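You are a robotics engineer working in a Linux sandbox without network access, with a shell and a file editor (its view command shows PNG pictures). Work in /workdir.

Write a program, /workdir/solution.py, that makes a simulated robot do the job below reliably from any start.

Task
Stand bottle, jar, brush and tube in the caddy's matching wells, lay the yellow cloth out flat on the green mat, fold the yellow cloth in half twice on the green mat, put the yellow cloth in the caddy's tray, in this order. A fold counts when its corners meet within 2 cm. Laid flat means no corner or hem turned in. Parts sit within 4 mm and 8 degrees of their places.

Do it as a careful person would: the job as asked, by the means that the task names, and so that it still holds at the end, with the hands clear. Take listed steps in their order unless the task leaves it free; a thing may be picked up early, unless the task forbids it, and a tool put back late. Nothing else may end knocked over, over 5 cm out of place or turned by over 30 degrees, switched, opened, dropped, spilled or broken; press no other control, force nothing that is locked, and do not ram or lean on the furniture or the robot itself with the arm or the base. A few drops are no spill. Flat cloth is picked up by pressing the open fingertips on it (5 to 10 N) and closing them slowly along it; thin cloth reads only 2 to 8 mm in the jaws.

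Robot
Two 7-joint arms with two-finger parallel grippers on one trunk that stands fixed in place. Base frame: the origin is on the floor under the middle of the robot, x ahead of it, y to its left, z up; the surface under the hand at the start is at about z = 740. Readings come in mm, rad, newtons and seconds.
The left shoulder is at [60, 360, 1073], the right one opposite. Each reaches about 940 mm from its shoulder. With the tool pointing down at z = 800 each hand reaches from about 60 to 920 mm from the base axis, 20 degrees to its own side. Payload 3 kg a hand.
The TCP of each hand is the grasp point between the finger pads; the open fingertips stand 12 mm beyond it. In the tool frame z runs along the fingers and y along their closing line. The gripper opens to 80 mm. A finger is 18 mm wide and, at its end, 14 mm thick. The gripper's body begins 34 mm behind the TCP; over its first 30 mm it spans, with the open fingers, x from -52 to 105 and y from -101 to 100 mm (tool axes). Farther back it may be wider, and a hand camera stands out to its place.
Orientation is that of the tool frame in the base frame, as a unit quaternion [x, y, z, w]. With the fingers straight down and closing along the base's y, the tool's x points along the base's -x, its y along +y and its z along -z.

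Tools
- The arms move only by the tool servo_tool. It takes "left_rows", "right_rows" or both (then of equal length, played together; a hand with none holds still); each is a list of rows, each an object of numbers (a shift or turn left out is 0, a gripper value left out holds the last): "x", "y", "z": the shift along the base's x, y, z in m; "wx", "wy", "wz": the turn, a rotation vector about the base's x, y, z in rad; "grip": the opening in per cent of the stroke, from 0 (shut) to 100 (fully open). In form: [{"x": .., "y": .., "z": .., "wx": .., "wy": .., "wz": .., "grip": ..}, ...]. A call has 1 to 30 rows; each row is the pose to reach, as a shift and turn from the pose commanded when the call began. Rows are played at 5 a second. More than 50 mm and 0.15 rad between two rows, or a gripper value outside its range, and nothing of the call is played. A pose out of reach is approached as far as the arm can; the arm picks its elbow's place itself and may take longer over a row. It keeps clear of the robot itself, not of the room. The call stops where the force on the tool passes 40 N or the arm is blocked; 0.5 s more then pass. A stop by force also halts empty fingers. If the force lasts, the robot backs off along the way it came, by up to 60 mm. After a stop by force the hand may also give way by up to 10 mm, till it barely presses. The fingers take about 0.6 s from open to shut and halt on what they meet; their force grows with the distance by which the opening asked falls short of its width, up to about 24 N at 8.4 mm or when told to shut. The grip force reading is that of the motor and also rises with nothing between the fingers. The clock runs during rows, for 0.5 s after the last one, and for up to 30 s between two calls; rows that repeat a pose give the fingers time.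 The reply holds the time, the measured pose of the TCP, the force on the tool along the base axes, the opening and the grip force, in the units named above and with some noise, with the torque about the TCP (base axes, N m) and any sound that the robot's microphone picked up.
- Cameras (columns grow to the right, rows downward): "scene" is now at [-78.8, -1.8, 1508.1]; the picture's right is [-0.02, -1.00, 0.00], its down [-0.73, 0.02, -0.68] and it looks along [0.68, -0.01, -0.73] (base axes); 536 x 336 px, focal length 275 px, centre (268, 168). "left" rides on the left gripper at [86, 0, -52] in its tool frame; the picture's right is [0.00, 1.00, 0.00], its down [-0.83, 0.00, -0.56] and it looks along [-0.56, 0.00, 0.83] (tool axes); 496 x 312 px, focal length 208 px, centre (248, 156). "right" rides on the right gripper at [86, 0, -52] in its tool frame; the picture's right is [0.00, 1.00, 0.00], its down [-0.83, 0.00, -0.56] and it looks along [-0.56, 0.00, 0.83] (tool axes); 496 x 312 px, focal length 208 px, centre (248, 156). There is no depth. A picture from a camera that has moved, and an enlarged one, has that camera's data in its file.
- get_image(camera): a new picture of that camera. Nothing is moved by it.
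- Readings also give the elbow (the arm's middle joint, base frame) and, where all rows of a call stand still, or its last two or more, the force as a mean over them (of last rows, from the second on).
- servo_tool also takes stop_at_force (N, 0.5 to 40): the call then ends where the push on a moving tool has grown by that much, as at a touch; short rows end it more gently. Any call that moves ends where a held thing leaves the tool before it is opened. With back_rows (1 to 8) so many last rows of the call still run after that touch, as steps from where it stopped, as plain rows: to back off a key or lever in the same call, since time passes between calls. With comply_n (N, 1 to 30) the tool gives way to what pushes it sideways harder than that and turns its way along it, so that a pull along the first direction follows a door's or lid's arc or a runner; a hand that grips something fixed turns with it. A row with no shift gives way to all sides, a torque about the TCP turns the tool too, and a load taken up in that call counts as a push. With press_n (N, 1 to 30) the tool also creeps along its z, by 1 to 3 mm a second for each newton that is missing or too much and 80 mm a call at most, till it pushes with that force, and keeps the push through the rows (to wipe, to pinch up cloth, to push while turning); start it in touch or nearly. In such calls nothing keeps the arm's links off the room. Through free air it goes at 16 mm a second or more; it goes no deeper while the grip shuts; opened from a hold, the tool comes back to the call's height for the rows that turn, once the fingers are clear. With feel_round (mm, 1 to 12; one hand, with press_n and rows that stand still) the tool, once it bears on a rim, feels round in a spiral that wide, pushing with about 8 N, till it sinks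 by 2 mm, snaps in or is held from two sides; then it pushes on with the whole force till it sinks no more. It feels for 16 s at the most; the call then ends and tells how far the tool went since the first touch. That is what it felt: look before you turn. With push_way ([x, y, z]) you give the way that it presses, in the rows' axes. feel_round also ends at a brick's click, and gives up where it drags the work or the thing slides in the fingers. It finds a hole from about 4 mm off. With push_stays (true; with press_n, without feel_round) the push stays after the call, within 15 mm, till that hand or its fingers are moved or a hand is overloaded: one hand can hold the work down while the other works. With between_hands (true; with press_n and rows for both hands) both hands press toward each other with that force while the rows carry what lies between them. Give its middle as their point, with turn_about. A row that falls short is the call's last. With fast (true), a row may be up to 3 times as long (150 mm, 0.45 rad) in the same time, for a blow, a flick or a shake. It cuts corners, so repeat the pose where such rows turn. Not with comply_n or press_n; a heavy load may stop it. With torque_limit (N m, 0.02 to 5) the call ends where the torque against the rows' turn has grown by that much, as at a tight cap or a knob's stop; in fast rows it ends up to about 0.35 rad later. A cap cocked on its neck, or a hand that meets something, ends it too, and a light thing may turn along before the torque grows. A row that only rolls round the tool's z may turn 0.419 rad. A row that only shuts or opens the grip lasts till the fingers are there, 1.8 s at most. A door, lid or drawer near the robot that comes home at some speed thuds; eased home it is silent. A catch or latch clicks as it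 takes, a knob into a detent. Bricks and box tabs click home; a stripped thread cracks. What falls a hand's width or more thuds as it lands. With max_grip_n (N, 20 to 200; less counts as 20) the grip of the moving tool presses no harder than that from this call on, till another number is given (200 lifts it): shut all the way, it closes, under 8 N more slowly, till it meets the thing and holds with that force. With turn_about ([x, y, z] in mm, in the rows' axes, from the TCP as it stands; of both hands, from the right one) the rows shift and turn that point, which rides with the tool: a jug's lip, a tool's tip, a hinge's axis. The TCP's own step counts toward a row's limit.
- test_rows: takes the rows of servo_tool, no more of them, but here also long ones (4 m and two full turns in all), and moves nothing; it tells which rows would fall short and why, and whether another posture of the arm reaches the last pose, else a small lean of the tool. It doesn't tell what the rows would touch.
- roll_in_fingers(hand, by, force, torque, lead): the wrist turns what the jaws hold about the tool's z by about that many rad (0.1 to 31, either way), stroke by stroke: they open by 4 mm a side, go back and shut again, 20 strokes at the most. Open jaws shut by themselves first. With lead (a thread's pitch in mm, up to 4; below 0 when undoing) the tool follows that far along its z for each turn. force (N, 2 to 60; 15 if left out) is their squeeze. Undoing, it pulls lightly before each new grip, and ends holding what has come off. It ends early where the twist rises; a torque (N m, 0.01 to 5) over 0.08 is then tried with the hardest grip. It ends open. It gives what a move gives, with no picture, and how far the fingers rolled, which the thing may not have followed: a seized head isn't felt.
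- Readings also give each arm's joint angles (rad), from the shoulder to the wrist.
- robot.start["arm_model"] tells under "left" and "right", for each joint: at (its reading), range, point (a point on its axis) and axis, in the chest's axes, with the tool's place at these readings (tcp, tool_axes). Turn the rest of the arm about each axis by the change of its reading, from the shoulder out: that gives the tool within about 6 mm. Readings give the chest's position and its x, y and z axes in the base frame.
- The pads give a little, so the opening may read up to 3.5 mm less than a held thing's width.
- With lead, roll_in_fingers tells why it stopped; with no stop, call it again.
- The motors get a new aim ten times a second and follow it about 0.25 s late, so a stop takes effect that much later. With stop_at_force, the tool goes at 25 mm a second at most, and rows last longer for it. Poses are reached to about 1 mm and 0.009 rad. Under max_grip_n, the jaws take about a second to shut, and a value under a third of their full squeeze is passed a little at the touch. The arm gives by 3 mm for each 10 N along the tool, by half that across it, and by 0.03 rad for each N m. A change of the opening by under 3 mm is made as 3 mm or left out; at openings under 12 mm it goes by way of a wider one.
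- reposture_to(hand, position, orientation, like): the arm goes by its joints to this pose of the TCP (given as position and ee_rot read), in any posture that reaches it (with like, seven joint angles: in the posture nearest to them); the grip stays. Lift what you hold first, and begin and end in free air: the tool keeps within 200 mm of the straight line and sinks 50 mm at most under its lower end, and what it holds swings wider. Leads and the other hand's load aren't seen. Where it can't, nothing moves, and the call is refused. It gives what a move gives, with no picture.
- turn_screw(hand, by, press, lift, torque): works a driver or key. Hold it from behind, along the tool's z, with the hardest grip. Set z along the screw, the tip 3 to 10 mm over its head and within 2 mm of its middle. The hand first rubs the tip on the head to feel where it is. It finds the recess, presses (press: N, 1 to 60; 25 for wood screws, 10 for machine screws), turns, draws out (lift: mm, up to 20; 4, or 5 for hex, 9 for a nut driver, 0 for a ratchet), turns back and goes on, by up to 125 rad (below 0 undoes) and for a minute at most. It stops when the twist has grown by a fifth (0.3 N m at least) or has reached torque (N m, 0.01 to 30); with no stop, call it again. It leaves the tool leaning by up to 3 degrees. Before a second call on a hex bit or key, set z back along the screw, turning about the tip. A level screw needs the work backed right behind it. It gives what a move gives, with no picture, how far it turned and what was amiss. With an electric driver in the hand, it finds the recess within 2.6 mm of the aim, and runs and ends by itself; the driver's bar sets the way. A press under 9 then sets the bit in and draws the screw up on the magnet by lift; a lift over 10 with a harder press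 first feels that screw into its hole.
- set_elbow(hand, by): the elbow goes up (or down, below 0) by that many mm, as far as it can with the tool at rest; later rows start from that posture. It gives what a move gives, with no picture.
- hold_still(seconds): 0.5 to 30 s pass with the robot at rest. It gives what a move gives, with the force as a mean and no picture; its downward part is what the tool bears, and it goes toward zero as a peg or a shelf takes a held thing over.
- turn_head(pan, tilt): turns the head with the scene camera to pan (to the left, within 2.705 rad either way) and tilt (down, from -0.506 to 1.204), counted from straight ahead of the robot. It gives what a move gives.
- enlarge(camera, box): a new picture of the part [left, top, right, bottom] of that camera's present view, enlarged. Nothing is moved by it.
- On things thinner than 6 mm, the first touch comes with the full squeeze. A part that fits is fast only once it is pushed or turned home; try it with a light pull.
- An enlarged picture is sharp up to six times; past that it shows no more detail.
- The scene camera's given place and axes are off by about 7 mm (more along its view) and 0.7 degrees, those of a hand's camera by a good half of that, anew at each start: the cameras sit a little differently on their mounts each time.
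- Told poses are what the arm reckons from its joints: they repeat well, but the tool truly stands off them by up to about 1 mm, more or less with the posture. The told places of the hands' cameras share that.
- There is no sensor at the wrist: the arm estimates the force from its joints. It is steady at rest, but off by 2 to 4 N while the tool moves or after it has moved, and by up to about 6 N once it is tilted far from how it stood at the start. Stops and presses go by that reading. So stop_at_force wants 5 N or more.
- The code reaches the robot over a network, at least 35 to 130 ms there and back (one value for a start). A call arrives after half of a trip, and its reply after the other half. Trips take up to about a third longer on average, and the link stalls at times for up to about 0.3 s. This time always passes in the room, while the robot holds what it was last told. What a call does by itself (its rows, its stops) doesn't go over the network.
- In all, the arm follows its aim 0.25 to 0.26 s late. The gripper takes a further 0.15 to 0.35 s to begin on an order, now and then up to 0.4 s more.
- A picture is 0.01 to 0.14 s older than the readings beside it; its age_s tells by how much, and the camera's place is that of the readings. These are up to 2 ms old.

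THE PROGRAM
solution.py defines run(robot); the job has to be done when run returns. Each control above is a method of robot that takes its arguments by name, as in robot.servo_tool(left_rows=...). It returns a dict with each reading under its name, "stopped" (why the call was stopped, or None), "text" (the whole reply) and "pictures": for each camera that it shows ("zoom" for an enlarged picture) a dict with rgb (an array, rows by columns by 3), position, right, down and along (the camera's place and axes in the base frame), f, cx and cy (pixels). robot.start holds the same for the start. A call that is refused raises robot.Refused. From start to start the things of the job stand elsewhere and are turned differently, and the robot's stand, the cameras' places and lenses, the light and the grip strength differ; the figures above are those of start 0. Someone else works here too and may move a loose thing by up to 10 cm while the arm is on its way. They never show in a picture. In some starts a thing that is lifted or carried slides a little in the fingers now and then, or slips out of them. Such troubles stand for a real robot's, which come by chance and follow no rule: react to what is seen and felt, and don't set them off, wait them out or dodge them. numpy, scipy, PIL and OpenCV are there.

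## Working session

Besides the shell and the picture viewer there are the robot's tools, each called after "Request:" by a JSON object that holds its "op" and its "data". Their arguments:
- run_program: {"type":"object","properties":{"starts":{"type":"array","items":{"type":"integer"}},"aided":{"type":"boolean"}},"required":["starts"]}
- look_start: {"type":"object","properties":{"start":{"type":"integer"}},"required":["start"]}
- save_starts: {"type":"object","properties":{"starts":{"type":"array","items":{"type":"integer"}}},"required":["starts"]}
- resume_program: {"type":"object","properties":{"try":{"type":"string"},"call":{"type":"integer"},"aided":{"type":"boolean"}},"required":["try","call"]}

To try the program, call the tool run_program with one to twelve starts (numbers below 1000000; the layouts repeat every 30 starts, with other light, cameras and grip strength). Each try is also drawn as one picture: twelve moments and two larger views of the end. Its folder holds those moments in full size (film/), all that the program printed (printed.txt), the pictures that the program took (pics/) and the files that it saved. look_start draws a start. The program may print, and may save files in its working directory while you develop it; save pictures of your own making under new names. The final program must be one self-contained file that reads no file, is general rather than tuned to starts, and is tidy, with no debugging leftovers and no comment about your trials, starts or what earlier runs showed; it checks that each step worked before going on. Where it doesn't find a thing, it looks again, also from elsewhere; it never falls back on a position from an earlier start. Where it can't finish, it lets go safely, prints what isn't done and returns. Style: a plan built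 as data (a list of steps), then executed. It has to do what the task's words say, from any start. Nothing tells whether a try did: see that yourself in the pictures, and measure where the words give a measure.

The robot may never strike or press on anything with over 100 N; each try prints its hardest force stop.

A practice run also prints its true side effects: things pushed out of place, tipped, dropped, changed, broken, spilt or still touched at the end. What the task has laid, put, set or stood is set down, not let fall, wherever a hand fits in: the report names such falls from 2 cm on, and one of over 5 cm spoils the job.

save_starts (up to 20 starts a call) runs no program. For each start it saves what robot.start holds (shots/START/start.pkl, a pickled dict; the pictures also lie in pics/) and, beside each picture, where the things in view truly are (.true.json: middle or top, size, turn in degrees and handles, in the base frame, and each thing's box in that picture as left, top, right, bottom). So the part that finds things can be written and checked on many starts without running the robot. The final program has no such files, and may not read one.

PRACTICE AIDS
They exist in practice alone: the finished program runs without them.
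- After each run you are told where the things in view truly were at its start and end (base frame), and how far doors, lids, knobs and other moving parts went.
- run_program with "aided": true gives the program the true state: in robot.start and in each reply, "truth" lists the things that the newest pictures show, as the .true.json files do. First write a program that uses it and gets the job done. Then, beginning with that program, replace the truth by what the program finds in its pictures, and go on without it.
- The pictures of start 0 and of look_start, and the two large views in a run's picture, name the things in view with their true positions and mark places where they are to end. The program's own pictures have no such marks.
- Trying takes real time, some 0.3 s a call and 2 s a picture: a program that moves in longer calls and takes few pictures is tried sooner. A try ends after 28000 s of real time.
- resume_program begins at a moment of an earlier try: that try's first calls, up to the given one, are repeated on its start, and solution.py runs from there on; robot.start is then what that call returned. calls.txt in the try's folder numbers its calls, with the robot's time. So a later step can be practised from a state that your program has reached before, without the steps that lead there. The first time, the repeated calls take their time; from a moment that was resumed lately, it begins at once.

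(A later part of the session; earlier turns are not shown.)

View /workdir/tmp/s.png

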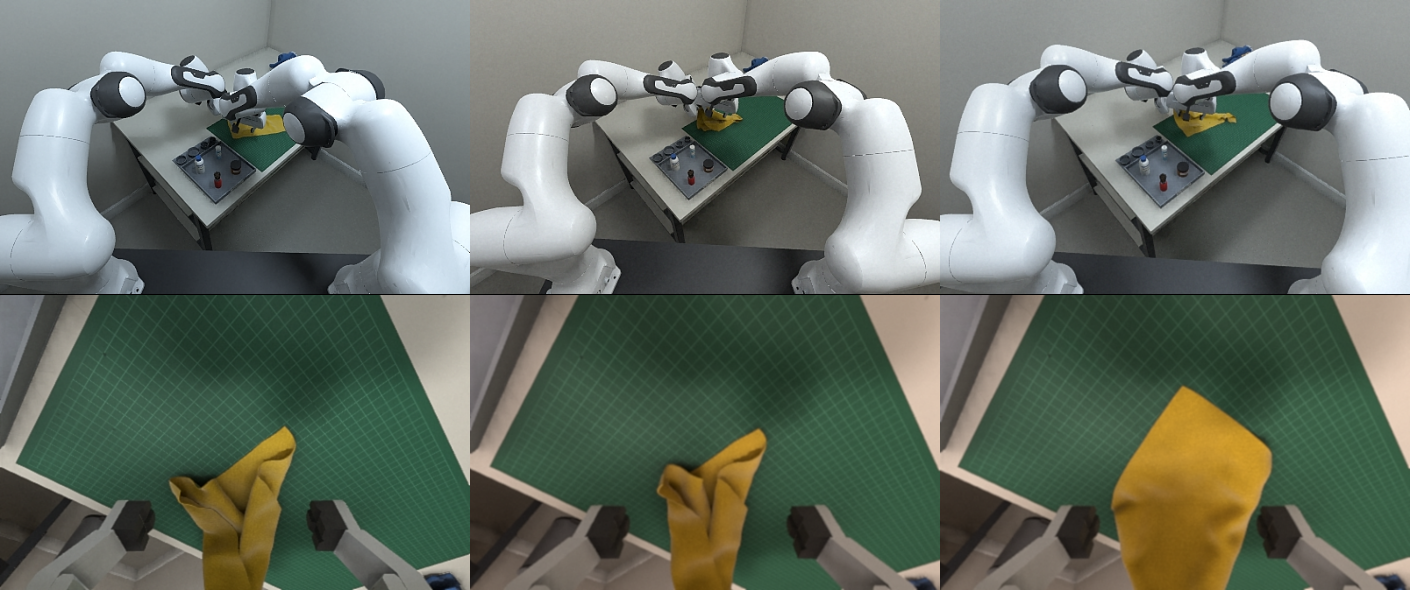

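```bash
cd /workdir && ls && wc -l src/*.py dev/*.py && cat src/10_base.py
```

```text
__pycache__
dev
pics
runs
shots
solution.py
src
start0
tmp
  350 src/10_base.py
  192 src/20_see.py
  217 src/30_items.py
  117 src/40_shape.py
  273 src/50_cloth.py
   16 dev/arms.py
   77 dev/base0.py
   32 dev/dbg.py
    3 dev/ids.py
   43 dev/ik.py
  148 dev/lib1.py
   26 dev/lib2.py
   18 dev/off.py
   21 dev/pads.py
   11 dev/sheet.py
   14 dev/sum.py
   15 dev/vs.py
   31 dev/x_cloth.py
   16 dev/x_data.py
    9 dev/x_items.py
  108 dev/x_lib.py
   13 dev/x_unfold.py
 1750 total
"""Stands four things in a caddy's wells, then spreads a cloth on a mat, folds it twice and lays it in the tray.

Lengths are in mm and angles in rad, in the base frame. A pose is (x, y, z, lean x, lean y, yaw): the fingers
point down, are turned by the yaw (0: closing along y, camera towards the robot) and then lean that way.
"""
from dataclasses import dataclass, replace
from functools import cached_property

import cv2
import numpy as np
from scipy import ndimage, optimize
from scipy.spatial.transform import Rotation

LEFT, RIGHT = "left", "right"
HANDS = (LEFT, RIGHT)
UP = np.array([0.0, 0.0, 1.0])
TABLE = 740.0
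FINGERTIP = 12.0
STROKE = 80.0
SHOULDER = {LEFT: np.array([60.0, 360.0, 1073.0]), RIGHT: np.array([60.0, -360.0, 1073.0])}
PARKING = {LEFT: (450.0, 400.0, 1050.0), RIGHT: (480.0, -450.0, 1050.0)}
YAW_RANGE = {LEFT: (-3.45, 1.9), RIGHT: (-1.9, 3.45)}
FINGERS_DOWN = Rotation.from_quat([0, 1, 0, 0])


class Setback(Exception):
    """A step went otherwise than meant; it may be tried again."""


# ---------------------------------------------------------------- geometry

def unit(vector):
    return np.asarray(vector, float) / np.linalg.norm(vector)


def heading(vector):
    return float(np.arctan2(vector[1], vector[0]))


def towards(angle):
    return np.array([np.cos(angle), np.sin(angle), 0.0])


def wrapped(angle):
    return (angle + np.pi) % (2 * np.pi) - np.pi


def level(point, z):
    return np.array([point[0], point[1], z], float)


def apart(a, b):
    """The distance of two points as seen from above."""
    return float(np.hypot(a[0] - b[0], a[1] - b[1]))


def pose(point, yaw, lean=0.0, lean_heading=0.0):
    return np.r_[point, lean * towards(lean_heading)[:2], yaw]


def shifted(p, shift):
    return np.r_[p[:3] + shift, p[3:]]


def rotation(p):
    return Rotation.from_rotvec([p[4], -p[3], 0]) * Rotation.from_euler("z", p[5]) * FINGERS_DOWN


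def bearing(hand, point):
    return heading(np.asarray(point)[:2] - SHOULDER[hand][:2])


def within_reach(hand, p):
    """The wrist lies 207 mm behind the TCP and 88 mm to its side, at most 700 mm from the shoulder."""
    axis = rotation(p).apply(UP)
    arm = p[:3] - 207 * axis - SHOULDER[hand]
    along = arm @ axis
    return np.hypot(np.linalg.norm(arm - along * axis) - 88, along) < 700


def leaning(hand, point, yaw, least=0.0, most=1.35, lean_heading=None):
    """The most upright pose in which the hand reaches the point."""
    if lean_heading is None:
        lean_heading = bearing(hand, point)
    for lean in np.arange(least, most + 1e-6, 0.03):
        p = pose(point, yaw, lean, lean_heading)
        if within_reach(hand, p):
            return p
    raise Setback(f"a place is beyond the reach of the {hand} hand")


def yaw_choices(hand, point, yaw, period=2 * np.pi):
    """The turns that equal the yaw up to the period and that the wrist can make at this point."""
    low, high = bearing(hand, point) + np.array(YAW_RANGE[hand])
    return [y for y in yaw + period * np.arange(-5, 6) if low <= y <= high]


@dataclass
class Frame:
    """A level frame: u runs along its heading, v to the left of that, heights count from the table."""
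    origin: np.ndarray
    angle: float

    @property
    def u(self):
        return towards(self.angle)

    @property
    def v(self):
        return towards(self.angle + np.pi / 2)

    def at(self, u, v, height=0.0):
        u, v, height = (np.asarray(a, float)[..., None] for a in (u, v, height))
        return level(self.origin, TABLE) + u * self.u + v * self.v + height * UP

    def local(self, point):
        offset = np.asarray(point)[..., :2] - self.origin[:2]
        return np.stack([offset @ self.u[:2], offset @ self.v[:2]], -1)


# ---------------------------------------------------------------- arms

class Arms:
    """Moves the hands along paths of poses and keeps the newest readings."""

    def __init__(self, robot):
        self.robot = robot
        self.readings = robot.start
        self.yaw = {hand: 0.0 for hand in HANDS}
        self.grip_limit = 200

    def position(self, hand):
        return np.array(self.readings[f"{hand}_position"], float)

    def rotation(self, hand):
        return Rotation.from_quat(self.readings[f"{hand}_ee_rot"])

    def width(self, hand):
        return self.readings[f"{hand}_gripper_width"]

    def squeeze(self, hand):
        return self.readings[f"{hand}_grip_force"]

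    def force(self, hand):
        return np.array(self.readings[f"{hand}_wrist_force"], float)

    def holds(self, hand):
        return self.width(hand) > 0.7 and self.squeeze(hand) > 2

    def pose(self, hand):
        axis = self.rotation(hand).apply(UP)
        p = pose(self.position(hand), 0.0, np.arccos(np.clip(-axis[2], -1, 1)), heading(axis))
        upright = Rotation.from_rotvec([-p[4], p[3], 0]) * self.rotation(hand) * FINGERS_DOWN.inv()
        p[5] = self.yaw[hand] + wrapped(upright.as_rotvec()[2] - self.yaw[hand])
        return p

    def play(self, rows, **options):
        """One call of servo_tool; gives the reason of a stop, or None."""
        self.readings = self.robot.servo_tool(**{f"{hand}_rows": r for hand, r in rows.items()}, **options)
        trace(self, rows, options)  #D
        return self.readings["stopped"]

    def jaws(self, openings, **options):
        """Goes through the openings (mm; one or a list for each hand) without moving the arms."""
        return self.play({hand: [{"grip": float(100 * w / STROKE)} for w in np.atleast_1d(widths)]
                          for hand, widths in openings.items()}, **options)

    def rest(self, seconds):
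        self.readings = self.robot.hold_still(seconds=seconds)

    def move(self, paths, step=45.0, gently=False, dwell=0, opening=None, may_stop=False, **options):
        """Leads each hand through its poses, by at most step mm a row. Gives the reason of a stop, or None."""
        ways = {hand: np.vstack([self.pose(hand), np.atleast_2d(path)]) for hand, path in paths.items()}
        costs = np.max([[self._rows_needed(a, b, step) for a, b in zip(way, way[1:])] for way in ways.values()], 0)
        marks = np.r_[0, np.cumsum(costs)]
        count = int(np.ceil(marks[-1])) + (3 if gently else 0)
        speeds = np.minimum(np.minimum(np.arange(count) + 1, count - np.arange(count)), 4 if gently else 1)
        times = marks[-1] * np.r_[0, np.cumsum(speeds) / speeds.sum(), [1] * dwell]
        samples = {hand: np.stack([np.interp(times, marks, column) for column in way.T], 1)
                   for hand, way in ways.items()}
        stop = None
        for first in range(0, len(times) - 1, 30):
            rows = {hand: [self._row(poses[first], p, (opening or {}).get(hand)) for p in poses[first + 1:first + 31]]
                    for hand, poses in samples.items()}
            stop = self.play(rows, **options)
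            for hand, poses in samples.items():
                self._follow_yaw(hand, poses[first:first + 31])
            if stop or not all(self._is_at(hand, poses[first:first + 31][-1]) for hand, poses in samples.items()):
                if stop and may_stop:
                    return stop
                raise Setback(stop or "an arm fell short of its aim")
        return stop

    def shift(self, hands, shift, **options):
        return self.move({hand: shifted(self.pose(hand), shift) for hand in hands}, **options)

    def _is_at(self, hand, p):
        turn = (self.rotation(hand) * rotation(p).inv()).magnitude()
        return np.linalg.norm(self.position(hand) - p[:3]) < 12 and turn < 0.1

    def _follow_yaw(self, hand, poses):
        misfits = [np.linalg.norm(p[:3] - self.position(hand))
                   + 300 * (self.rotation(hand) * rotation(p).inv()).magnitude() for p in poses]
        self.yaw[hand] = poses[int(np.argmin(misfits)), 5]

    @staticmethod
    def _rows_needed(a, b, step):
        turn = 20 * max((rotation(p + (b - a) / 20) * rotation(p).inv()).magnitude() for p in (a, (a + b) / 2, b))
        return max(np.linalg.norm(b[:3] - a[:3]) / step, turn / 0.14, 1e-3)

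    @staticmethod
    def _row(start, p, opening):
        change = np.r_[(p[:3] - start[:3]) / 1000, (rotation(p) * rotation(start).inv()).as_rotvec()]
        row = dict(zip(("x", "y", "z", "wx", "wy", "wz"), map(float, change)))
        if opening is not None:
            row["grip"] = float(100 * opening / STROKE)
        return row


# ---------------------------------------------------------------- pictures

class View:
    """A picture with its camera."""

    def __init__(self, picture, shift=0.0, white=None):
        self.rgb = np.asarray(picture["rgb"], np.float32)
        self.white = self._brightest_tone() if white is None else white
        self.position = np.array(picture["position"], float) + shift
        self.axes = np.array([picture["right"], picture["down"], picture["along"]], float)
        self.focal = picture["f"]
        self.centre = np.array([picture["cx"], picture["cy"]], float)
        self.hidden = np.zeros(self.rgb.shape[:2], np.float32)

    def _brightest_tone(self):
        light = self.rgb.sum(2)
        low, high = np.percentile(light, [85, 97])
        return np.median(self.rgb[(light >= low) & (light <= high)], 0)

    @cached_property
    def tones(self):
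        """Logarithms, against white, of each pixel's lightness, of red over green and of blue over green."""
        r, g, b = np.moveaxis(np.log((cv2.GaussianBlur(self.rgb, (0, 0), 0.6) + 6) / (self.white + 6)), -1, 0)
        return np.dstack([(r + g + b) / 3, r - g, b - g]).astype(np.float32)

    def likeness(self, tone):
        """How well each pixel fits a tone, from 0 to 1."""
        middle, spread = np.array(tone, np.float32)
        return np.exp(-0.5 * (((self.tones - middle) / spread) ** 2).sum(2))

    def project(self, points):
        seen = (np.asarray(points, float) - self.position) @ self.axes.T
        return self.centre + self.focal * seen[..., :2] / np.maximum(seen[..., 2:], 1.0)

    def rays(self, pixels):
        slopes = (np.asarray(pixels, float) - self.centre) / self.focal
        return np.concatenate([slopes, np.ones_like(slopes[..., :1])], -1) @ self.axes

    def on_level(self, pixels, z):
        rays = self.rays(pixels)
        return self.position + rays * (z - self.position[2]) / rays[..., 2:]

    def sample(self, image, points, outside=0.0):
        """The image's values where a grid of points shows in it."""
        pixels = (self.project(points) - 0.5).astype(np.float32)
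        return cv2.remap(image, pixels[..., 0], pixels[..., 1], cv2.INTER_LINEAR, borderValue=(outside,) * 4)

    def hide(self, points):
        """Marks what lies behind the hull of the points as not shown."""
        if ((points - self.position) @ self.axes[2]).min() > 20:
            cv2.fillConvexPoly(self.hidden, cv2.convexHull(self.project(points).astype(np.int32)), 1.0)

    def shows(self, points):
        return self.sample(self.hidden, points, outside=1.0) < 0.01


class Grid:
    """A square raster in a level frame, for pictures that are redrawn as seen from straight above."""

    def __init__(self, frame, half, cell):
        self.frame, self.cell = frame, cell
        self.steps = np.arange(-half, half + cell / 2, cell)

    def points(self, height):
        return self.frame.at(*np.meshgrid(self.steps, self.steps), height)

    def place(self, column_row, height=0.0):
        u, v = np.moveaxis(self.steps[0] + self.cell * np.asarray(column_row, float), -1, 0)
        return self.frame.at(u, v, height)


class Cameras:
    """Takes pictures, and corrects each hand camera's place by where it sees the finger pads."""

    PADS_APART = 94.0
    PADS_MIDDLE = np.array([-2.6, 0.2, 3.6])

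    def __init__(self, arms):
        self.arms = arms
        self.error = {hand: np.zeros(3) for hand in HANDS}
        self.white = {}

    def look(self, camera, around=None):
        """A picture; enlarged to the given points, if there are any."""
        shift = self.arms.rotation(camera).apply(self.error[camera]) if camera in HANDS else 0.0
        view = View(self.arms.robot.get_image(camera=camera)["pictures"][camera], shift, self.white.get(camera))
        if around is not None:
            pixels, size = view.project(around), view.rgb.shape[1::-1]
            box = np.r_[np.clip(pixels.min(0), 0, np.subtract(size, 20)), np.clip(pixels.max(0), 20, size)]
            reply = self.arms.robot.enlarge(camera=camera, box=[int(b) for b in box])
            view = View(reply["pictures"]["zoom"], shift, view.white)
        for hand in HANDS:
            self._hide_fingers(view, hand)
        keep(self.arms, camera, view)  #D
        return view

    def calibrate(self, hand):
        """The jaws have to be open, before a ground that is lighter than the pads, with the table in view."""
        self.error[hand] = np.zeros(3)
        self.white.pop(hand, None)
        view = self.look(hand)
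        light = cv2.GaussianBlur(view.rgb.max(2), (0, 0), 0.7)
        middles, areas = [], []
        for left, right in ((95, 200), (296, 400)):
            part = light[190:305, left:right]
            dark = ndimage.binary_opening(part < 1.3 * np.percentile(part, 5) + 22, np.ones((3, 3)))
            rows, columns = np.nonzero(largest_patch(dark))
            middles.append([columns.mean() + left + 0.5, rows.mean() + 190.5])
            areas.append(len(rows))
        rays = view.rays(middles)
        seen = view.position + rays.mean(0) * self.PADS_APART / np.linalg.norm(rays[0] - rays[1])
        error = self.PADS_MIDDLE - self.arms.rotation(hand).inv().apply(seen - self.arms.position(hand))
        shapes = np.array(areas) / (middles[1][0] - middles[0][0]) ** 2
        log("error", hand, error, shapes * 1000)  #D
        if np.linalg.norm(error) > 22 or shapes.min() < 0.034 or shapes.max() > 0.05:
            raise Setback(f"the {hand} camera does not show the finger pads clearly")
        self.error[hand], self.white[hand] = error, view.white

    def _hide_fingers(self, view, hand):
        gap = self.arms.width(hand) / 2
        for side in (-1, 1):
            tip = [(x, side * (gap + y), FINGERTIP + 2) for x in (-11, 11) for y in (-2, 17)]
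            root = [(x, side * (gap + y), -30) for x in (-20, 24) for y in (-2, 40)]
            view.hide(self.arms.position(hand) + self.arms.rotation(hand).apply(tip + root))


def largest_patch(mask):
    labels, count = ndimage.label(mask)
    return labels == 1 + np.argmax(np.bincount(labels.ravel(), minlength=2)[1:]) if count else mask
```

```bash
cd /workdir && cat src/40_shape.py src/50_cloth.py
```

```text
# ---------------------------------------------------------------- the cloth's outline

SIDE = 290.0
HEM_INSET = 4.0


def across(direction):
    return np.cross(UP, direction)


@dataclass
class Pinch:
    """Where the jaws close on the cloth, the way out of it from there, and how the hand stands for that."""
    point: np.ndarray
    outward: np.ndarray
    opening: float
    yaw: float
    lean: float = 0.0

    def pose(self, height):
        return pose(level(self.point, TABLE + height), self.yaw, self.lean, self.yaw)


class Silhouette:
    """The yellow cloth as one picture shows it, redrawn on the table."""

    def __init__(self, view, near, half=520, cell=1.0, height=2.0):
        self.grid, self.height = Grid(Frame(near, 0.0), half, cell), height
        points = self.grid.points(height)
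        red, blue = view.tones[..., 1], view.tones[..., 2]
        yellow = view.sample(np.where(red < 0.55, red - blue, 0) * (1 - view.hidden), points) > 0.6
        self.mask = ndimage.binary_fill_holes(largest_patch(ndimage.binary_opening(yellow, np.ones((3, 3)))))
        self.area = self.mask.sum() * cell ** 2
        if self.area < 400:
            raise Setback("the cloth is not in sight")
        contours, _ = cv2.findContours(self.mask.astype(np.uint8), cv2.RETR_EXTERNAL, cv2.CHAIN_APPROX_NONE)
        cells = max(contours, key=len)[:, 0]
        self.outline = self.grid.place(cells, height)
        self.is_border = ndimage.binary_erosion(view.shows(points), iterations=4)[cells[:, 1], cells[:, 0]]
        self.inside = points[self.mask]
        self.middle = self.inside.mean(0)

    def covers(self, points):
        cells = (self.grid.frame.local(points) - self.grid.steps[0]) / self.grid.cell
        return ndimage.map_coordinates(self.mask, [cells[..., 1], cells[..., 0]], order=0)

    def tip(self, direction):
        """The point of the outline that lies farthest that way."""
        index = np.argmax(self.outline @ direction)
        if not self.is_border[index]:
            raise Setback("the end of the cloth is out of sight")
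        return self.outline[index]

    def corner(self, outward, sideways):
        """Where the two edges that face these ways meet, from their last centimetres."""
        tip = self.tip(outward + sideways)
        along, aside = (self.outline - tip) @ outward, (self.outline - tip) @ sideways
        front = along[(aside < -6) & (aside > -36) & (along > -25) & self.is_border]
        side = aside[(along < -6) & (along > -36) & (aside > -25) & self.is_border]
        if min(len(front), len(side)) < 5:
            raise Setback("a corner of the cloth is out of shape")
        return tip + np.percentile(front, 60) * outward + np.percentile(side, 60) * sideways

    def hem_pinches(self, opening=42.0, offset=66.0):
        """Pinches on the outline at some way from its tips; first those by sharp tips near the right arm."""
        disc = np.vstack([circle(np.zeros(3), radius) for radius in (8, 16, 24, 32)])
        sharpness = ndimage.gaussian_filter1d(1 - self.covers(self.outline[:, None] + disc).mean(1), 2, mode="wrap")
        peaks = sharpness == ndimage.maximum_filter1d(sharpness, int(60 / self.grid.cell), mode="wrap")
        ranked = []
        for index in np.flatnonzero(peaks):
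            for way in (1, -1):
                onward = np.roll(self.outline, -index, 0)[::way]
                stretch = onward[:1 + np.argmax(np.linalg.norm(onward - self.outline[index], axis=1) > offset)]
                ring = circle(stretch[-1], 22)
                if len(stretch) > 20 and 0.2 < self.covers(ring).mean() < 0.8:
                    outward = unit(stretch[-1] - ring[self.covers(ring)].mean(0))
                    bend = np.abs((stretch - stretch[0]) @ across(unit(stretch[-1] - stretch[0]))).max()
                    pinch = Pinch(stretch[-1] - HEM_INSET * outward, outward, opening, heading(outward) + np.pi / 2)
                    ranked.append((sharpness[index] - bend / 150 - apart(pinch.point, SHOULDER[RIGHT]) / 1500, pinch))
        return [pinch for _, pinch in sorted(ranked, key=lambda entry: -entry[0])]

    def corner_pinch(self, tip, opening, overlap):
        """A pinch astride the tip, as near to it as each finger finds so much cloth to stand on."""
        outward = unit(tip - self.inside[np.linalg.norm(self.inside - tip, axis=1) < 55].mean(0))
        sideways = np.arange(-45.0, 46.0)
        for depth in np.arange(20, opening / 2 + overlap + 16):
            chord = sideways[self.covers(tip - depth * outward + sideways[:, None] * across(outward))]
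            if len(chord) >= opening + 2 * overlap:
                break
        middle = np.clip(chord.mean(), -8, 8) if len(chord) else 0.0
        return Pinch(tip - depth * outward + middle * across(outward), outward, opening, heading(outward))

    def quadrilateral(self):
        """The corners, counterclockwise, in which four straight lines along the outline meet."""
        outline = self.outline[:, :2]
        corners = cv2.boxPoints(cv2.minAreaRect(outline.astype(np.float32))).astype(float)
        corners = corners[np.argsort([heading(corner - self.middle[:2]) for corner in corners])]
        for reach in (30, 10):
            lines = []
            for a, b in zip(corners, np.roll(corners, -1, 0)):
                along, off = turned(outline - a, -heading(b - a)).T
                near = outline[(np.abs(along / apart(a, b) - 0.5) < 0.36) & (np.abs(off) < reach)]
                if len(near) < 20:
                    raise Setback("the cloth has no four straight edges")
                dx, dy, x, y = cv2.fitLine(near.astype(np.float32), cv2.DIST_HUBER, 0, 0.01, 0.01).ravel()
                lines.append(np.cross([x, y, 1], [x + dx, y + dy, 1]))
            meetings = np.cross(np.roll(lines, 1, 0), lines)
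            corners = meetings[:, :2] / meetings[:, 2:]
        return np.c_[corners, np.full(4, TABLE + self.height)]

    def misfit(self, corners):
        """How far the outline strays from the quadrilateral, and how far it stays from its corners."""
        polygon = corners[:, :2].astype(np.float32)
        strays = [abs(cv2.pointPolygonTest(polygon, (float(x), float(y)), True)) for x, y, _ in self.outline[::3]]
        return max(strays), max(np.linalg.norm(self.outline - corner, axis=1).min() for corner in corners)


# ---------------------------------------------------------------- holding the cloth

AHEAD, LEFTWARD = towards(0.0), towards(np.pi / 2)
SIDEWAYS = {LEFT: -1.0, RIGHT: 1.0}
PRESS = 10.0
SHAKE = True


class Holding:
    """Pinches the cloth up from the table, carries it and lets it go."""

    def __init__(self, bench):
        self.bench, self.arms, self.cameras = bench, bench.arms, bench.cameras
        self.held = {}

    def look(self, hand, near, half, cell=1.0, height=2.0):
        view = self.cameras.look(hand)
        true_cloth(self.bench.mat, sys._getframe(1).f_code.co_name)  #D
        return Silhouette(view, near, half, cell, height)

    def fitted(self, hand, pinch, yaw):
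        """The pinch with a turn near the yaw and a lean that reach it and clear the items, or None."""
        for turn in sorted(yaw_choices(hand, pinch.point, pinch.yaw, np.pi), key=lambda y: abs(y - yaw)):
            for lean in (0.0, 0.12, -0.12, 0.24, -0.24, 0.33, -0.36, -0.5):
                choice = replace(pinch, yaw=turn, lean=lean)
                room = clearance(np.vstack(hand_points(choice.pose(14), pinch.opening)), self.bench.standing)
                if within_reach(hand, choice.pose(10)) and room > 8:
                    return choice
        return None

    def pinch(self, pinches):
        """Presses the open fingertips on the cloth and closes them along it. Gives the hands that caught nothing."""
        openings = {hand: p.opening for hand, p in pinches.items()}
        self.arms.move({hand: p.pose(42) for hand, p in pinches.items()}, step=20, opening=openings)
        self.arms.move({hand: p.pose(22) for hand, p in pinches.items()}, step=5, stop_at_force=15, may_stop=True)
        self.arms.jaws({hand: [opening] * 6 for hand, opening in openings.items()}, press_n=PRESS)
        zs = [self.arms.position(hand)[2] - TABLE for hand in pinches]  #D
        self.arms.jaws({hand: [0, 0] for hand in pinches}, press_n=PRESS, max_grip_n=20)
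        self.arms.shift(pinches, 10 * UP, step=5)
        self.arms.jaws({hand: [0, 0] for hand in pinches}, max_grip_n=200)
        for z, (hand, p) in zip(zs, pinches.items()): log(" pinch", hand, self.arms.readings["time"], self.bench.mat.local(p.point), p.opening, "z", z, "w", self.arms.width(hand), self.arms.squeeze(hand), "OK" if self.arms.holds(hand) else "MISS")  #D
        self.held.update({hand: p for hand, p in pinches.items() if self.arms.holds(hand)})
        return [hand for hand in pinches if hand not in self.held]

    def take_tip(self, hand, near, direction, yaw):
        """Pinches astride the tip that points that way, further in after each miss."""
        for attempt in range(3):
            pinch = Pinch(near, direction, STROKE, yaw)
            for height, half in ((125, 170), (70, 90))[min(attempt, 1):]:
                self.bench.travel({hand: leaning(hand, level(pinch.point, TABLE + height), pinch.yaw)})
                cloth = self.look(hand, pinch.point, half)
                pinch = self.fitted(hand, cloth.corner_pinch(cloth.tip(direction), 40 + 6 * attempt, 10 + 3 * attempt), yaw)
                if pinch is None:
                    raise Setback("a tip of the cloth lies out of reach")
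            if not self.pinch({hand: pinch}):
                return
            near, yaw = pinch.point, pinch.yaw
        raise Setback("a tip of the cloth could not be pinched up")

    def take_edge(self, corners, opening, overlap):
        """Pinches up a pleat along an edge, at both its corners; the hands lean apart if these are close."""
        along = unit(corners[RIGHT] - corners[LEFT])
        outward = -across(along)
        lean = 0.0 if apart(*corners.values()) > 220 else 0.26
        for attempt in range(4):
            def pinch_at(hand, corner):
                sideways = SIDEWAYS[hand] * along
                point = corner - (overlap + opening / 2 + 3 * attempt) * outward - 15 * sideways
                yaw = self.bench.nearest_yaw(hand, point, heading(-sideways))
                return Pinch(point, outward, opening + 4 * attempt, yaw, lean)

            self.bench.travel({hand: pinch_at(hand, corner).pose(62) for hand, corner in corners.items()},
                              {hand: 60 for hand in corners})
            seen = {hand: self.look(hand, corner, 70, 0.5).corner(outward, SIDEWAYS[hand] * along)
                    for hand, corner in corners.items()}
            if any(apart(seen[hand], corners[hand]) > 30 for hand in seen):
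                raise Setback("the cloth is no longer where it lay")
            corners = {hand: seen[hand] for hand in self.pinch({hand: pinch_at(hand, c) for hand, c in seen.items()})}
            if not corners:
                return
        raise Setback("a corner of the cloth could not be pinched up")

    def carry(self, ways, outward=None, step=40.0):
        """Leads the holding hands through points, and turns them meanwhile till their pinches face outward."""
        paths = {}
        for hand, way in ways.items():
            pinch, yaw = self.held[hand], self.arms.yaw[hand]
            if outward:
                turn = wrapped(heading(outward[hand]) - heading(pinch.outward))
                pinch = self.held[hand] = replace(pinch, outward=outward[hand], yaw=pinch.yaw + turn)
            yaws = [yaw] * (len(way) > 1) + [pinch.yaw] * max(len(way) - 1, 1)
            paths[hand] = [leaning(hand, point, y, pinch.lean, lean_heading=y) if pinch.lean > 0.25
                           else leaning(hand, point, y) for point, y in zip(way, yaws)]
        self.arms.move(paths, step=step, gently=True)
        self.check_hold()

    def check_hold(self):
        if not all(self.arms.holds(hand) for hand in self.held):
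            raise Setback("the cloth slipped out of the fingers")

    def span(self):
        return apart(*(self.arms.position(hand) for hand in HANDS))

    def stretch(self, most):
        """Draws the right hand away from the left till the cloth is taut, and gives their distance."""
        away = unit(level(self.arms.position(RIGHT) - self.arms.position(LEFT), 0))
        self.arms.shift([RIGHT], (most - self.span()) * away, step=5, stop_at_force=6, may_stop=True)
        log(" stretch", self.arms.readings["time"], self.span())  #D
        self.check_hold()
        return self.span()

    def shake(self, direction):
        """Flaps the hanging cloth to and fro, so that parts which are caught up fall free."""
        shifts = [k * direction / 1000 for k in (50, 50, -50, -50, 50, 50, -40, -40, 0, 0)]
        self.arms.play({hand: [dict(zip("xyz", map(float, shift))) for shift in shifts] for hand in self.held}, fast=True)
        self.check_hold()

    def unpinch(self):
        """Sets the fingertips down and spreads the pleats out flat again, outwards, as the jaws open."""
        self.arms.jaws({hand: [0] * 6 for hand in self.held}, press_n=6)
        rows = {hand: [dict(zip("xyz", map(float, (width - 4) / 2000 * p.outward)), grip=float(100 * width / STROKE))
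                       for width in np.linspace(13, p.opening + 4, 8)] for hand, p in self.held.items()}
        self.arms.play(rows, press_n=6)
        self.arms.shift(self.held, 45 * UP, step=15)
        self.held = {}

    def release(self, hand):
        self.arms.jaws({hand: 60})
        self.held.pop(hand, None)


# ---------------------------------------------------------------- spreading, folding and putting away the cloth

class Folding(Holding):
    """All edges are laid towards the mat's near side, with the left hand at the caddy's end."""

    def survey(self):
        self.bench.park(*HANDS) if apart(self.arms.position(LEFT), PARKING[LEFT]) > 20 else None
        mat = self.bench.mat
        self.bench.travel({RIGHT: pose(mat.at(-130, -150, 330), mat.angle + np.pi / 2)})
        return self.look(RIGHT, mat.origin, 600)

    def corners_of(self, cloth):
        """The corners, from the near one at the caddy's end on, counterclockwise."""
        corners = cloth.quadrilateral()
        corners = np.roll(corners, -np.argmin(corners @ (self.bench.mat.u + self.bench.mat.v)), 0)
        log(" shape", self.bench.mat.local(corners).round(), np.linalg.norm(corners - np.roll(corners, -1, 0), axis=1).round(), *cloth.misfit(corners), round(cloth.area / 100))  #D
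        return corners

    def abreast(self, frame, middle, span, profile):
        """Ways for both hands, side by side along the frame's u, through (v, height) pairs."""
        return {hand: [frame.at(middle + SIDEWAYS[hand] * span / 2, v, height) for v, height in profile] for hand in HANDS}

    def take_hem(self, cloth):
        pinches = [p for p in (self.fitted(RIGHT, p, 0.0) for p in cloth.hem_pinches()) if p]
        for pinch in pinches[:3]:
            for deeper in (0, 18):
                pinch = replace(pinch, point=pinch.point - deeper * pinch.outward)
                self.bench.travel({RIGHT: pinch.pose(80)}, {RIGHT: pinch.opening})
                if not self.pinch({RIGHT: pinch}):
                    return
        raise Setback("the cloth could not be pinched up")

    def trail_lowest_corner(self):
        """Lets the cloth hang from the right hand and draws its lowest corner out on the mat."""
        start, top = self.arms.position(RIGHT), self.bench.mat.at(-265, 135, 420)
        self.carry({RIGHT: [level(start, TABLE + 300), level(start, TABLE + 420), top]})
        self.held[RIGHT] = replace(self.held[RIGHT], yaw=np.pi / 2, lean=0.0)
        self.carry({RIGHT: [top]})
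        self.arms.rest(1.0)
        self.carry({RIGHT: [top - way * LEFTWARD - drop * UP for way, drop in ((60, 100), (260, 200), (380, 270))]})
        return top - 130 * LEFTWARD

    def trail_next_corner(self):
        """Draws the cloth away from the robot between both hands, so that a corner next to the left one trails."""
        lane = Frame(self.bench.mat.at(-276, -136) + 170 * LEFTWARD, heading(-LEFTWARD))
        ways = self.abreast(lane, 130, 260, [(40, 300)])
        self.carry({hand: [self.arms.position(hand) + rise * UP, *ways[hand]] for hand, rise in ((LEFT, 150), (RIGHT, 60))},
                   {LEFT: LEFTWARD, RIGHT: self.held[RIGHT].outward})
        if SHAKE:
            self.shake(AHEAD)
        span = self.stretch(420) - 10
        self.cameras.look("scene"); true_cloth(self.bench.mat, "curtain")  #D
        ways = self.abreast(lane, span / 2, span, [(0, 270), (40, 200), (170, 150), (275, 65)])
        self.carry({hand: way[:-1] for hand, way in ways.items()})
        self.arms.move({LEFT: pose(ways[LEFT][-1] + 30 * UP, self.held[LEFT].yaw, 0.5, heading(AHEAD - 2 * LEFTWARD)),
                        RIGHT: leaning(RIGHT, ways[RIGHT][-1] - 40 * UP, self.held[RIGHT].yaw)}, step=35, gently=True)
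        self.release(RIGHT)
        return lane.at(170, 90)

    def raise_edge(self, middle, span, v):
        """Lifts what both hands hold clear of the table and turns it to face the mat's near side."""
        mat = self.bench.mat
        ways = self.abreast(mat, middle, span, [(v, 320)])
        outward = {hand: -mat.v if abs(np.sin(p.yaw - heading(p.outward))) > 0.5 else unit(SIDEWAYS[hand] * mat.u - mat.v)
                   for hand, p in self.held.items()}
        inward = -unit(sum(p.outward for p in self.held.values()))
        if span > 200:
            self.carry({hand: [self.arms.position(hand) + 120 * UP + 40 * inward, *ways[hand]] for hand in HANDS}, outward)
        else:
            self.carry({hand: [self.arms.position(hand) + 290 * UP + 90 * inward] for hand in HANDS})
            centre = sum(self.arms.position(hand) for hand in HANDS) / 2
            angle = heading(self.arms.position(RIGHT) - self.arms.position(LEFT))
            paths = {hand: [] for hand in HANDS}
            for t in np.linspace(0.125, 1, 8):
                turn = t * wrapped(mat.angle - angle)
                for hand, p in self.held.items():
                    point = centre + t * (mat.at(middle, v, 320) - centre) + SIDEWAYS[hand] * span / 2 * towards(angle + turn)
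                    paths[hand].append(pose(point, p.yaw + turn, p.lean, p.yaw + turn))
            self.arms.move(paths, step=30, gently=True)
            self.held = {hand: replace(p, outward=-mat.v, yaw=p.yaw + turn) for hand, p in self.held.items()}
            self.check_hold()

    def lay_flat(self):
        mat = self.bench.mat
        self.raise_edge(-145, 205, 60)
        span = self.stretch(300) - 6
        if not 195 < span < 275:
            raise Setback("the hands do not hold two neighbouring corners")
        self.carry(self.abreast(mat, -145, span, [(150, 295)]), step=25)
        self.arms.rest(2.5)
        self.carry(self.abreast(mat, -145, span, [(150, 272), (-90, 42), (-118, 20)]), step=25)
        self.unpinch()

    def spread(self):
        self.take_hem(self.survey())
        self.take_tip(LEFT, self.trail_lowest_corner(), LEFTWARD, -np.pi / 2)
        self.take_tip(RIGHT, self.trail_next_corner(), -AHEAD, 0.0)
        self.lay_flat()

    def double(self, middle, span):
        """Lays the lower half of the hanging cloth away from the near side, and the upper half back on it."""
        mat = self.bench.mat
        self.carry(self.abreast(mat, middle, span, [(-180, 300)]), step=25)
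        self.arms.rest(2.0)
        self.cameras.look("scene"); true_cloth(mat, "hung")  #D
        self.carry(self.abreast(mat, middle, span, [(-180, 272), (-135, 228), (-40, 190), (50, 135), (15, 115), (-45, 68)]), step=25)
        targets = {}
        for hand, pinch in self.held.items():
            sideways = SIDEWAYS[hand] * mat.u
            near = mat.at(middle, -127) + (span / 2 + 15) * sideways
            corner = self.look(hand, near, 70, 0.5).corner(-mat.v, sideways)
            targets[hand] = corner + (self.overlap + pinch.opening - 2) * mat.v - 15 * sideways
            log(" lower", hand, mat.local(corner), mat.local(targets[hand]))  #D
        excess = apart(*targets.values()) - span
        targets = {hand: point - SIDEWAYS[hand] * excess / 2 * mat.u for hand, point in targets.items()}
        self.carry({hand: [point + 12 * mat.v + 36 * UP, point + 23 * UP] for hand, point in targets.items()}, step=12)
        self.unpinch()

    def fold_once(self, corners):
        self.overlap = 10
        self.take_edge({LEFT: corners[0], RIGHT: corners[1]}, 36, self.overlap)
        self.raise_edge(-140, self.span() - 10, -100)
        self.double(-140, self.stretch(290) - 6)

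    def fold_again(self, corners):
        self.overlap = 14
        self.take_edge({LEFT: corners[3], RIGHT: corners[0]}, 40, self.overlap)
        span = self.span()
        self.raise_edge(-200, span, -100)
        self.double(-200, span)

    def put_away(self, corners):
        tray = self.bench.caddy
        self.take_edge({LEFT: corners[0], RIGHT: corners[1]}, 44, 14)
        span = self.span()
        self.carry({hand: [self.arms.position(hand) + 150 * UP + 60 * tray.v] for hand in HANDS}, step=25)
        self.carry(self.abreast(tray, 0, span, [(85, 165)]), {hand: -tray.v for hand in HANDS}, step=25)
        self.arms.rest(1.0)
        self.carry(self.abreast(tray, 0, span, [(85, 120), (0, 50), (-22, 32)]), step=15)
        self.unpinch()
```

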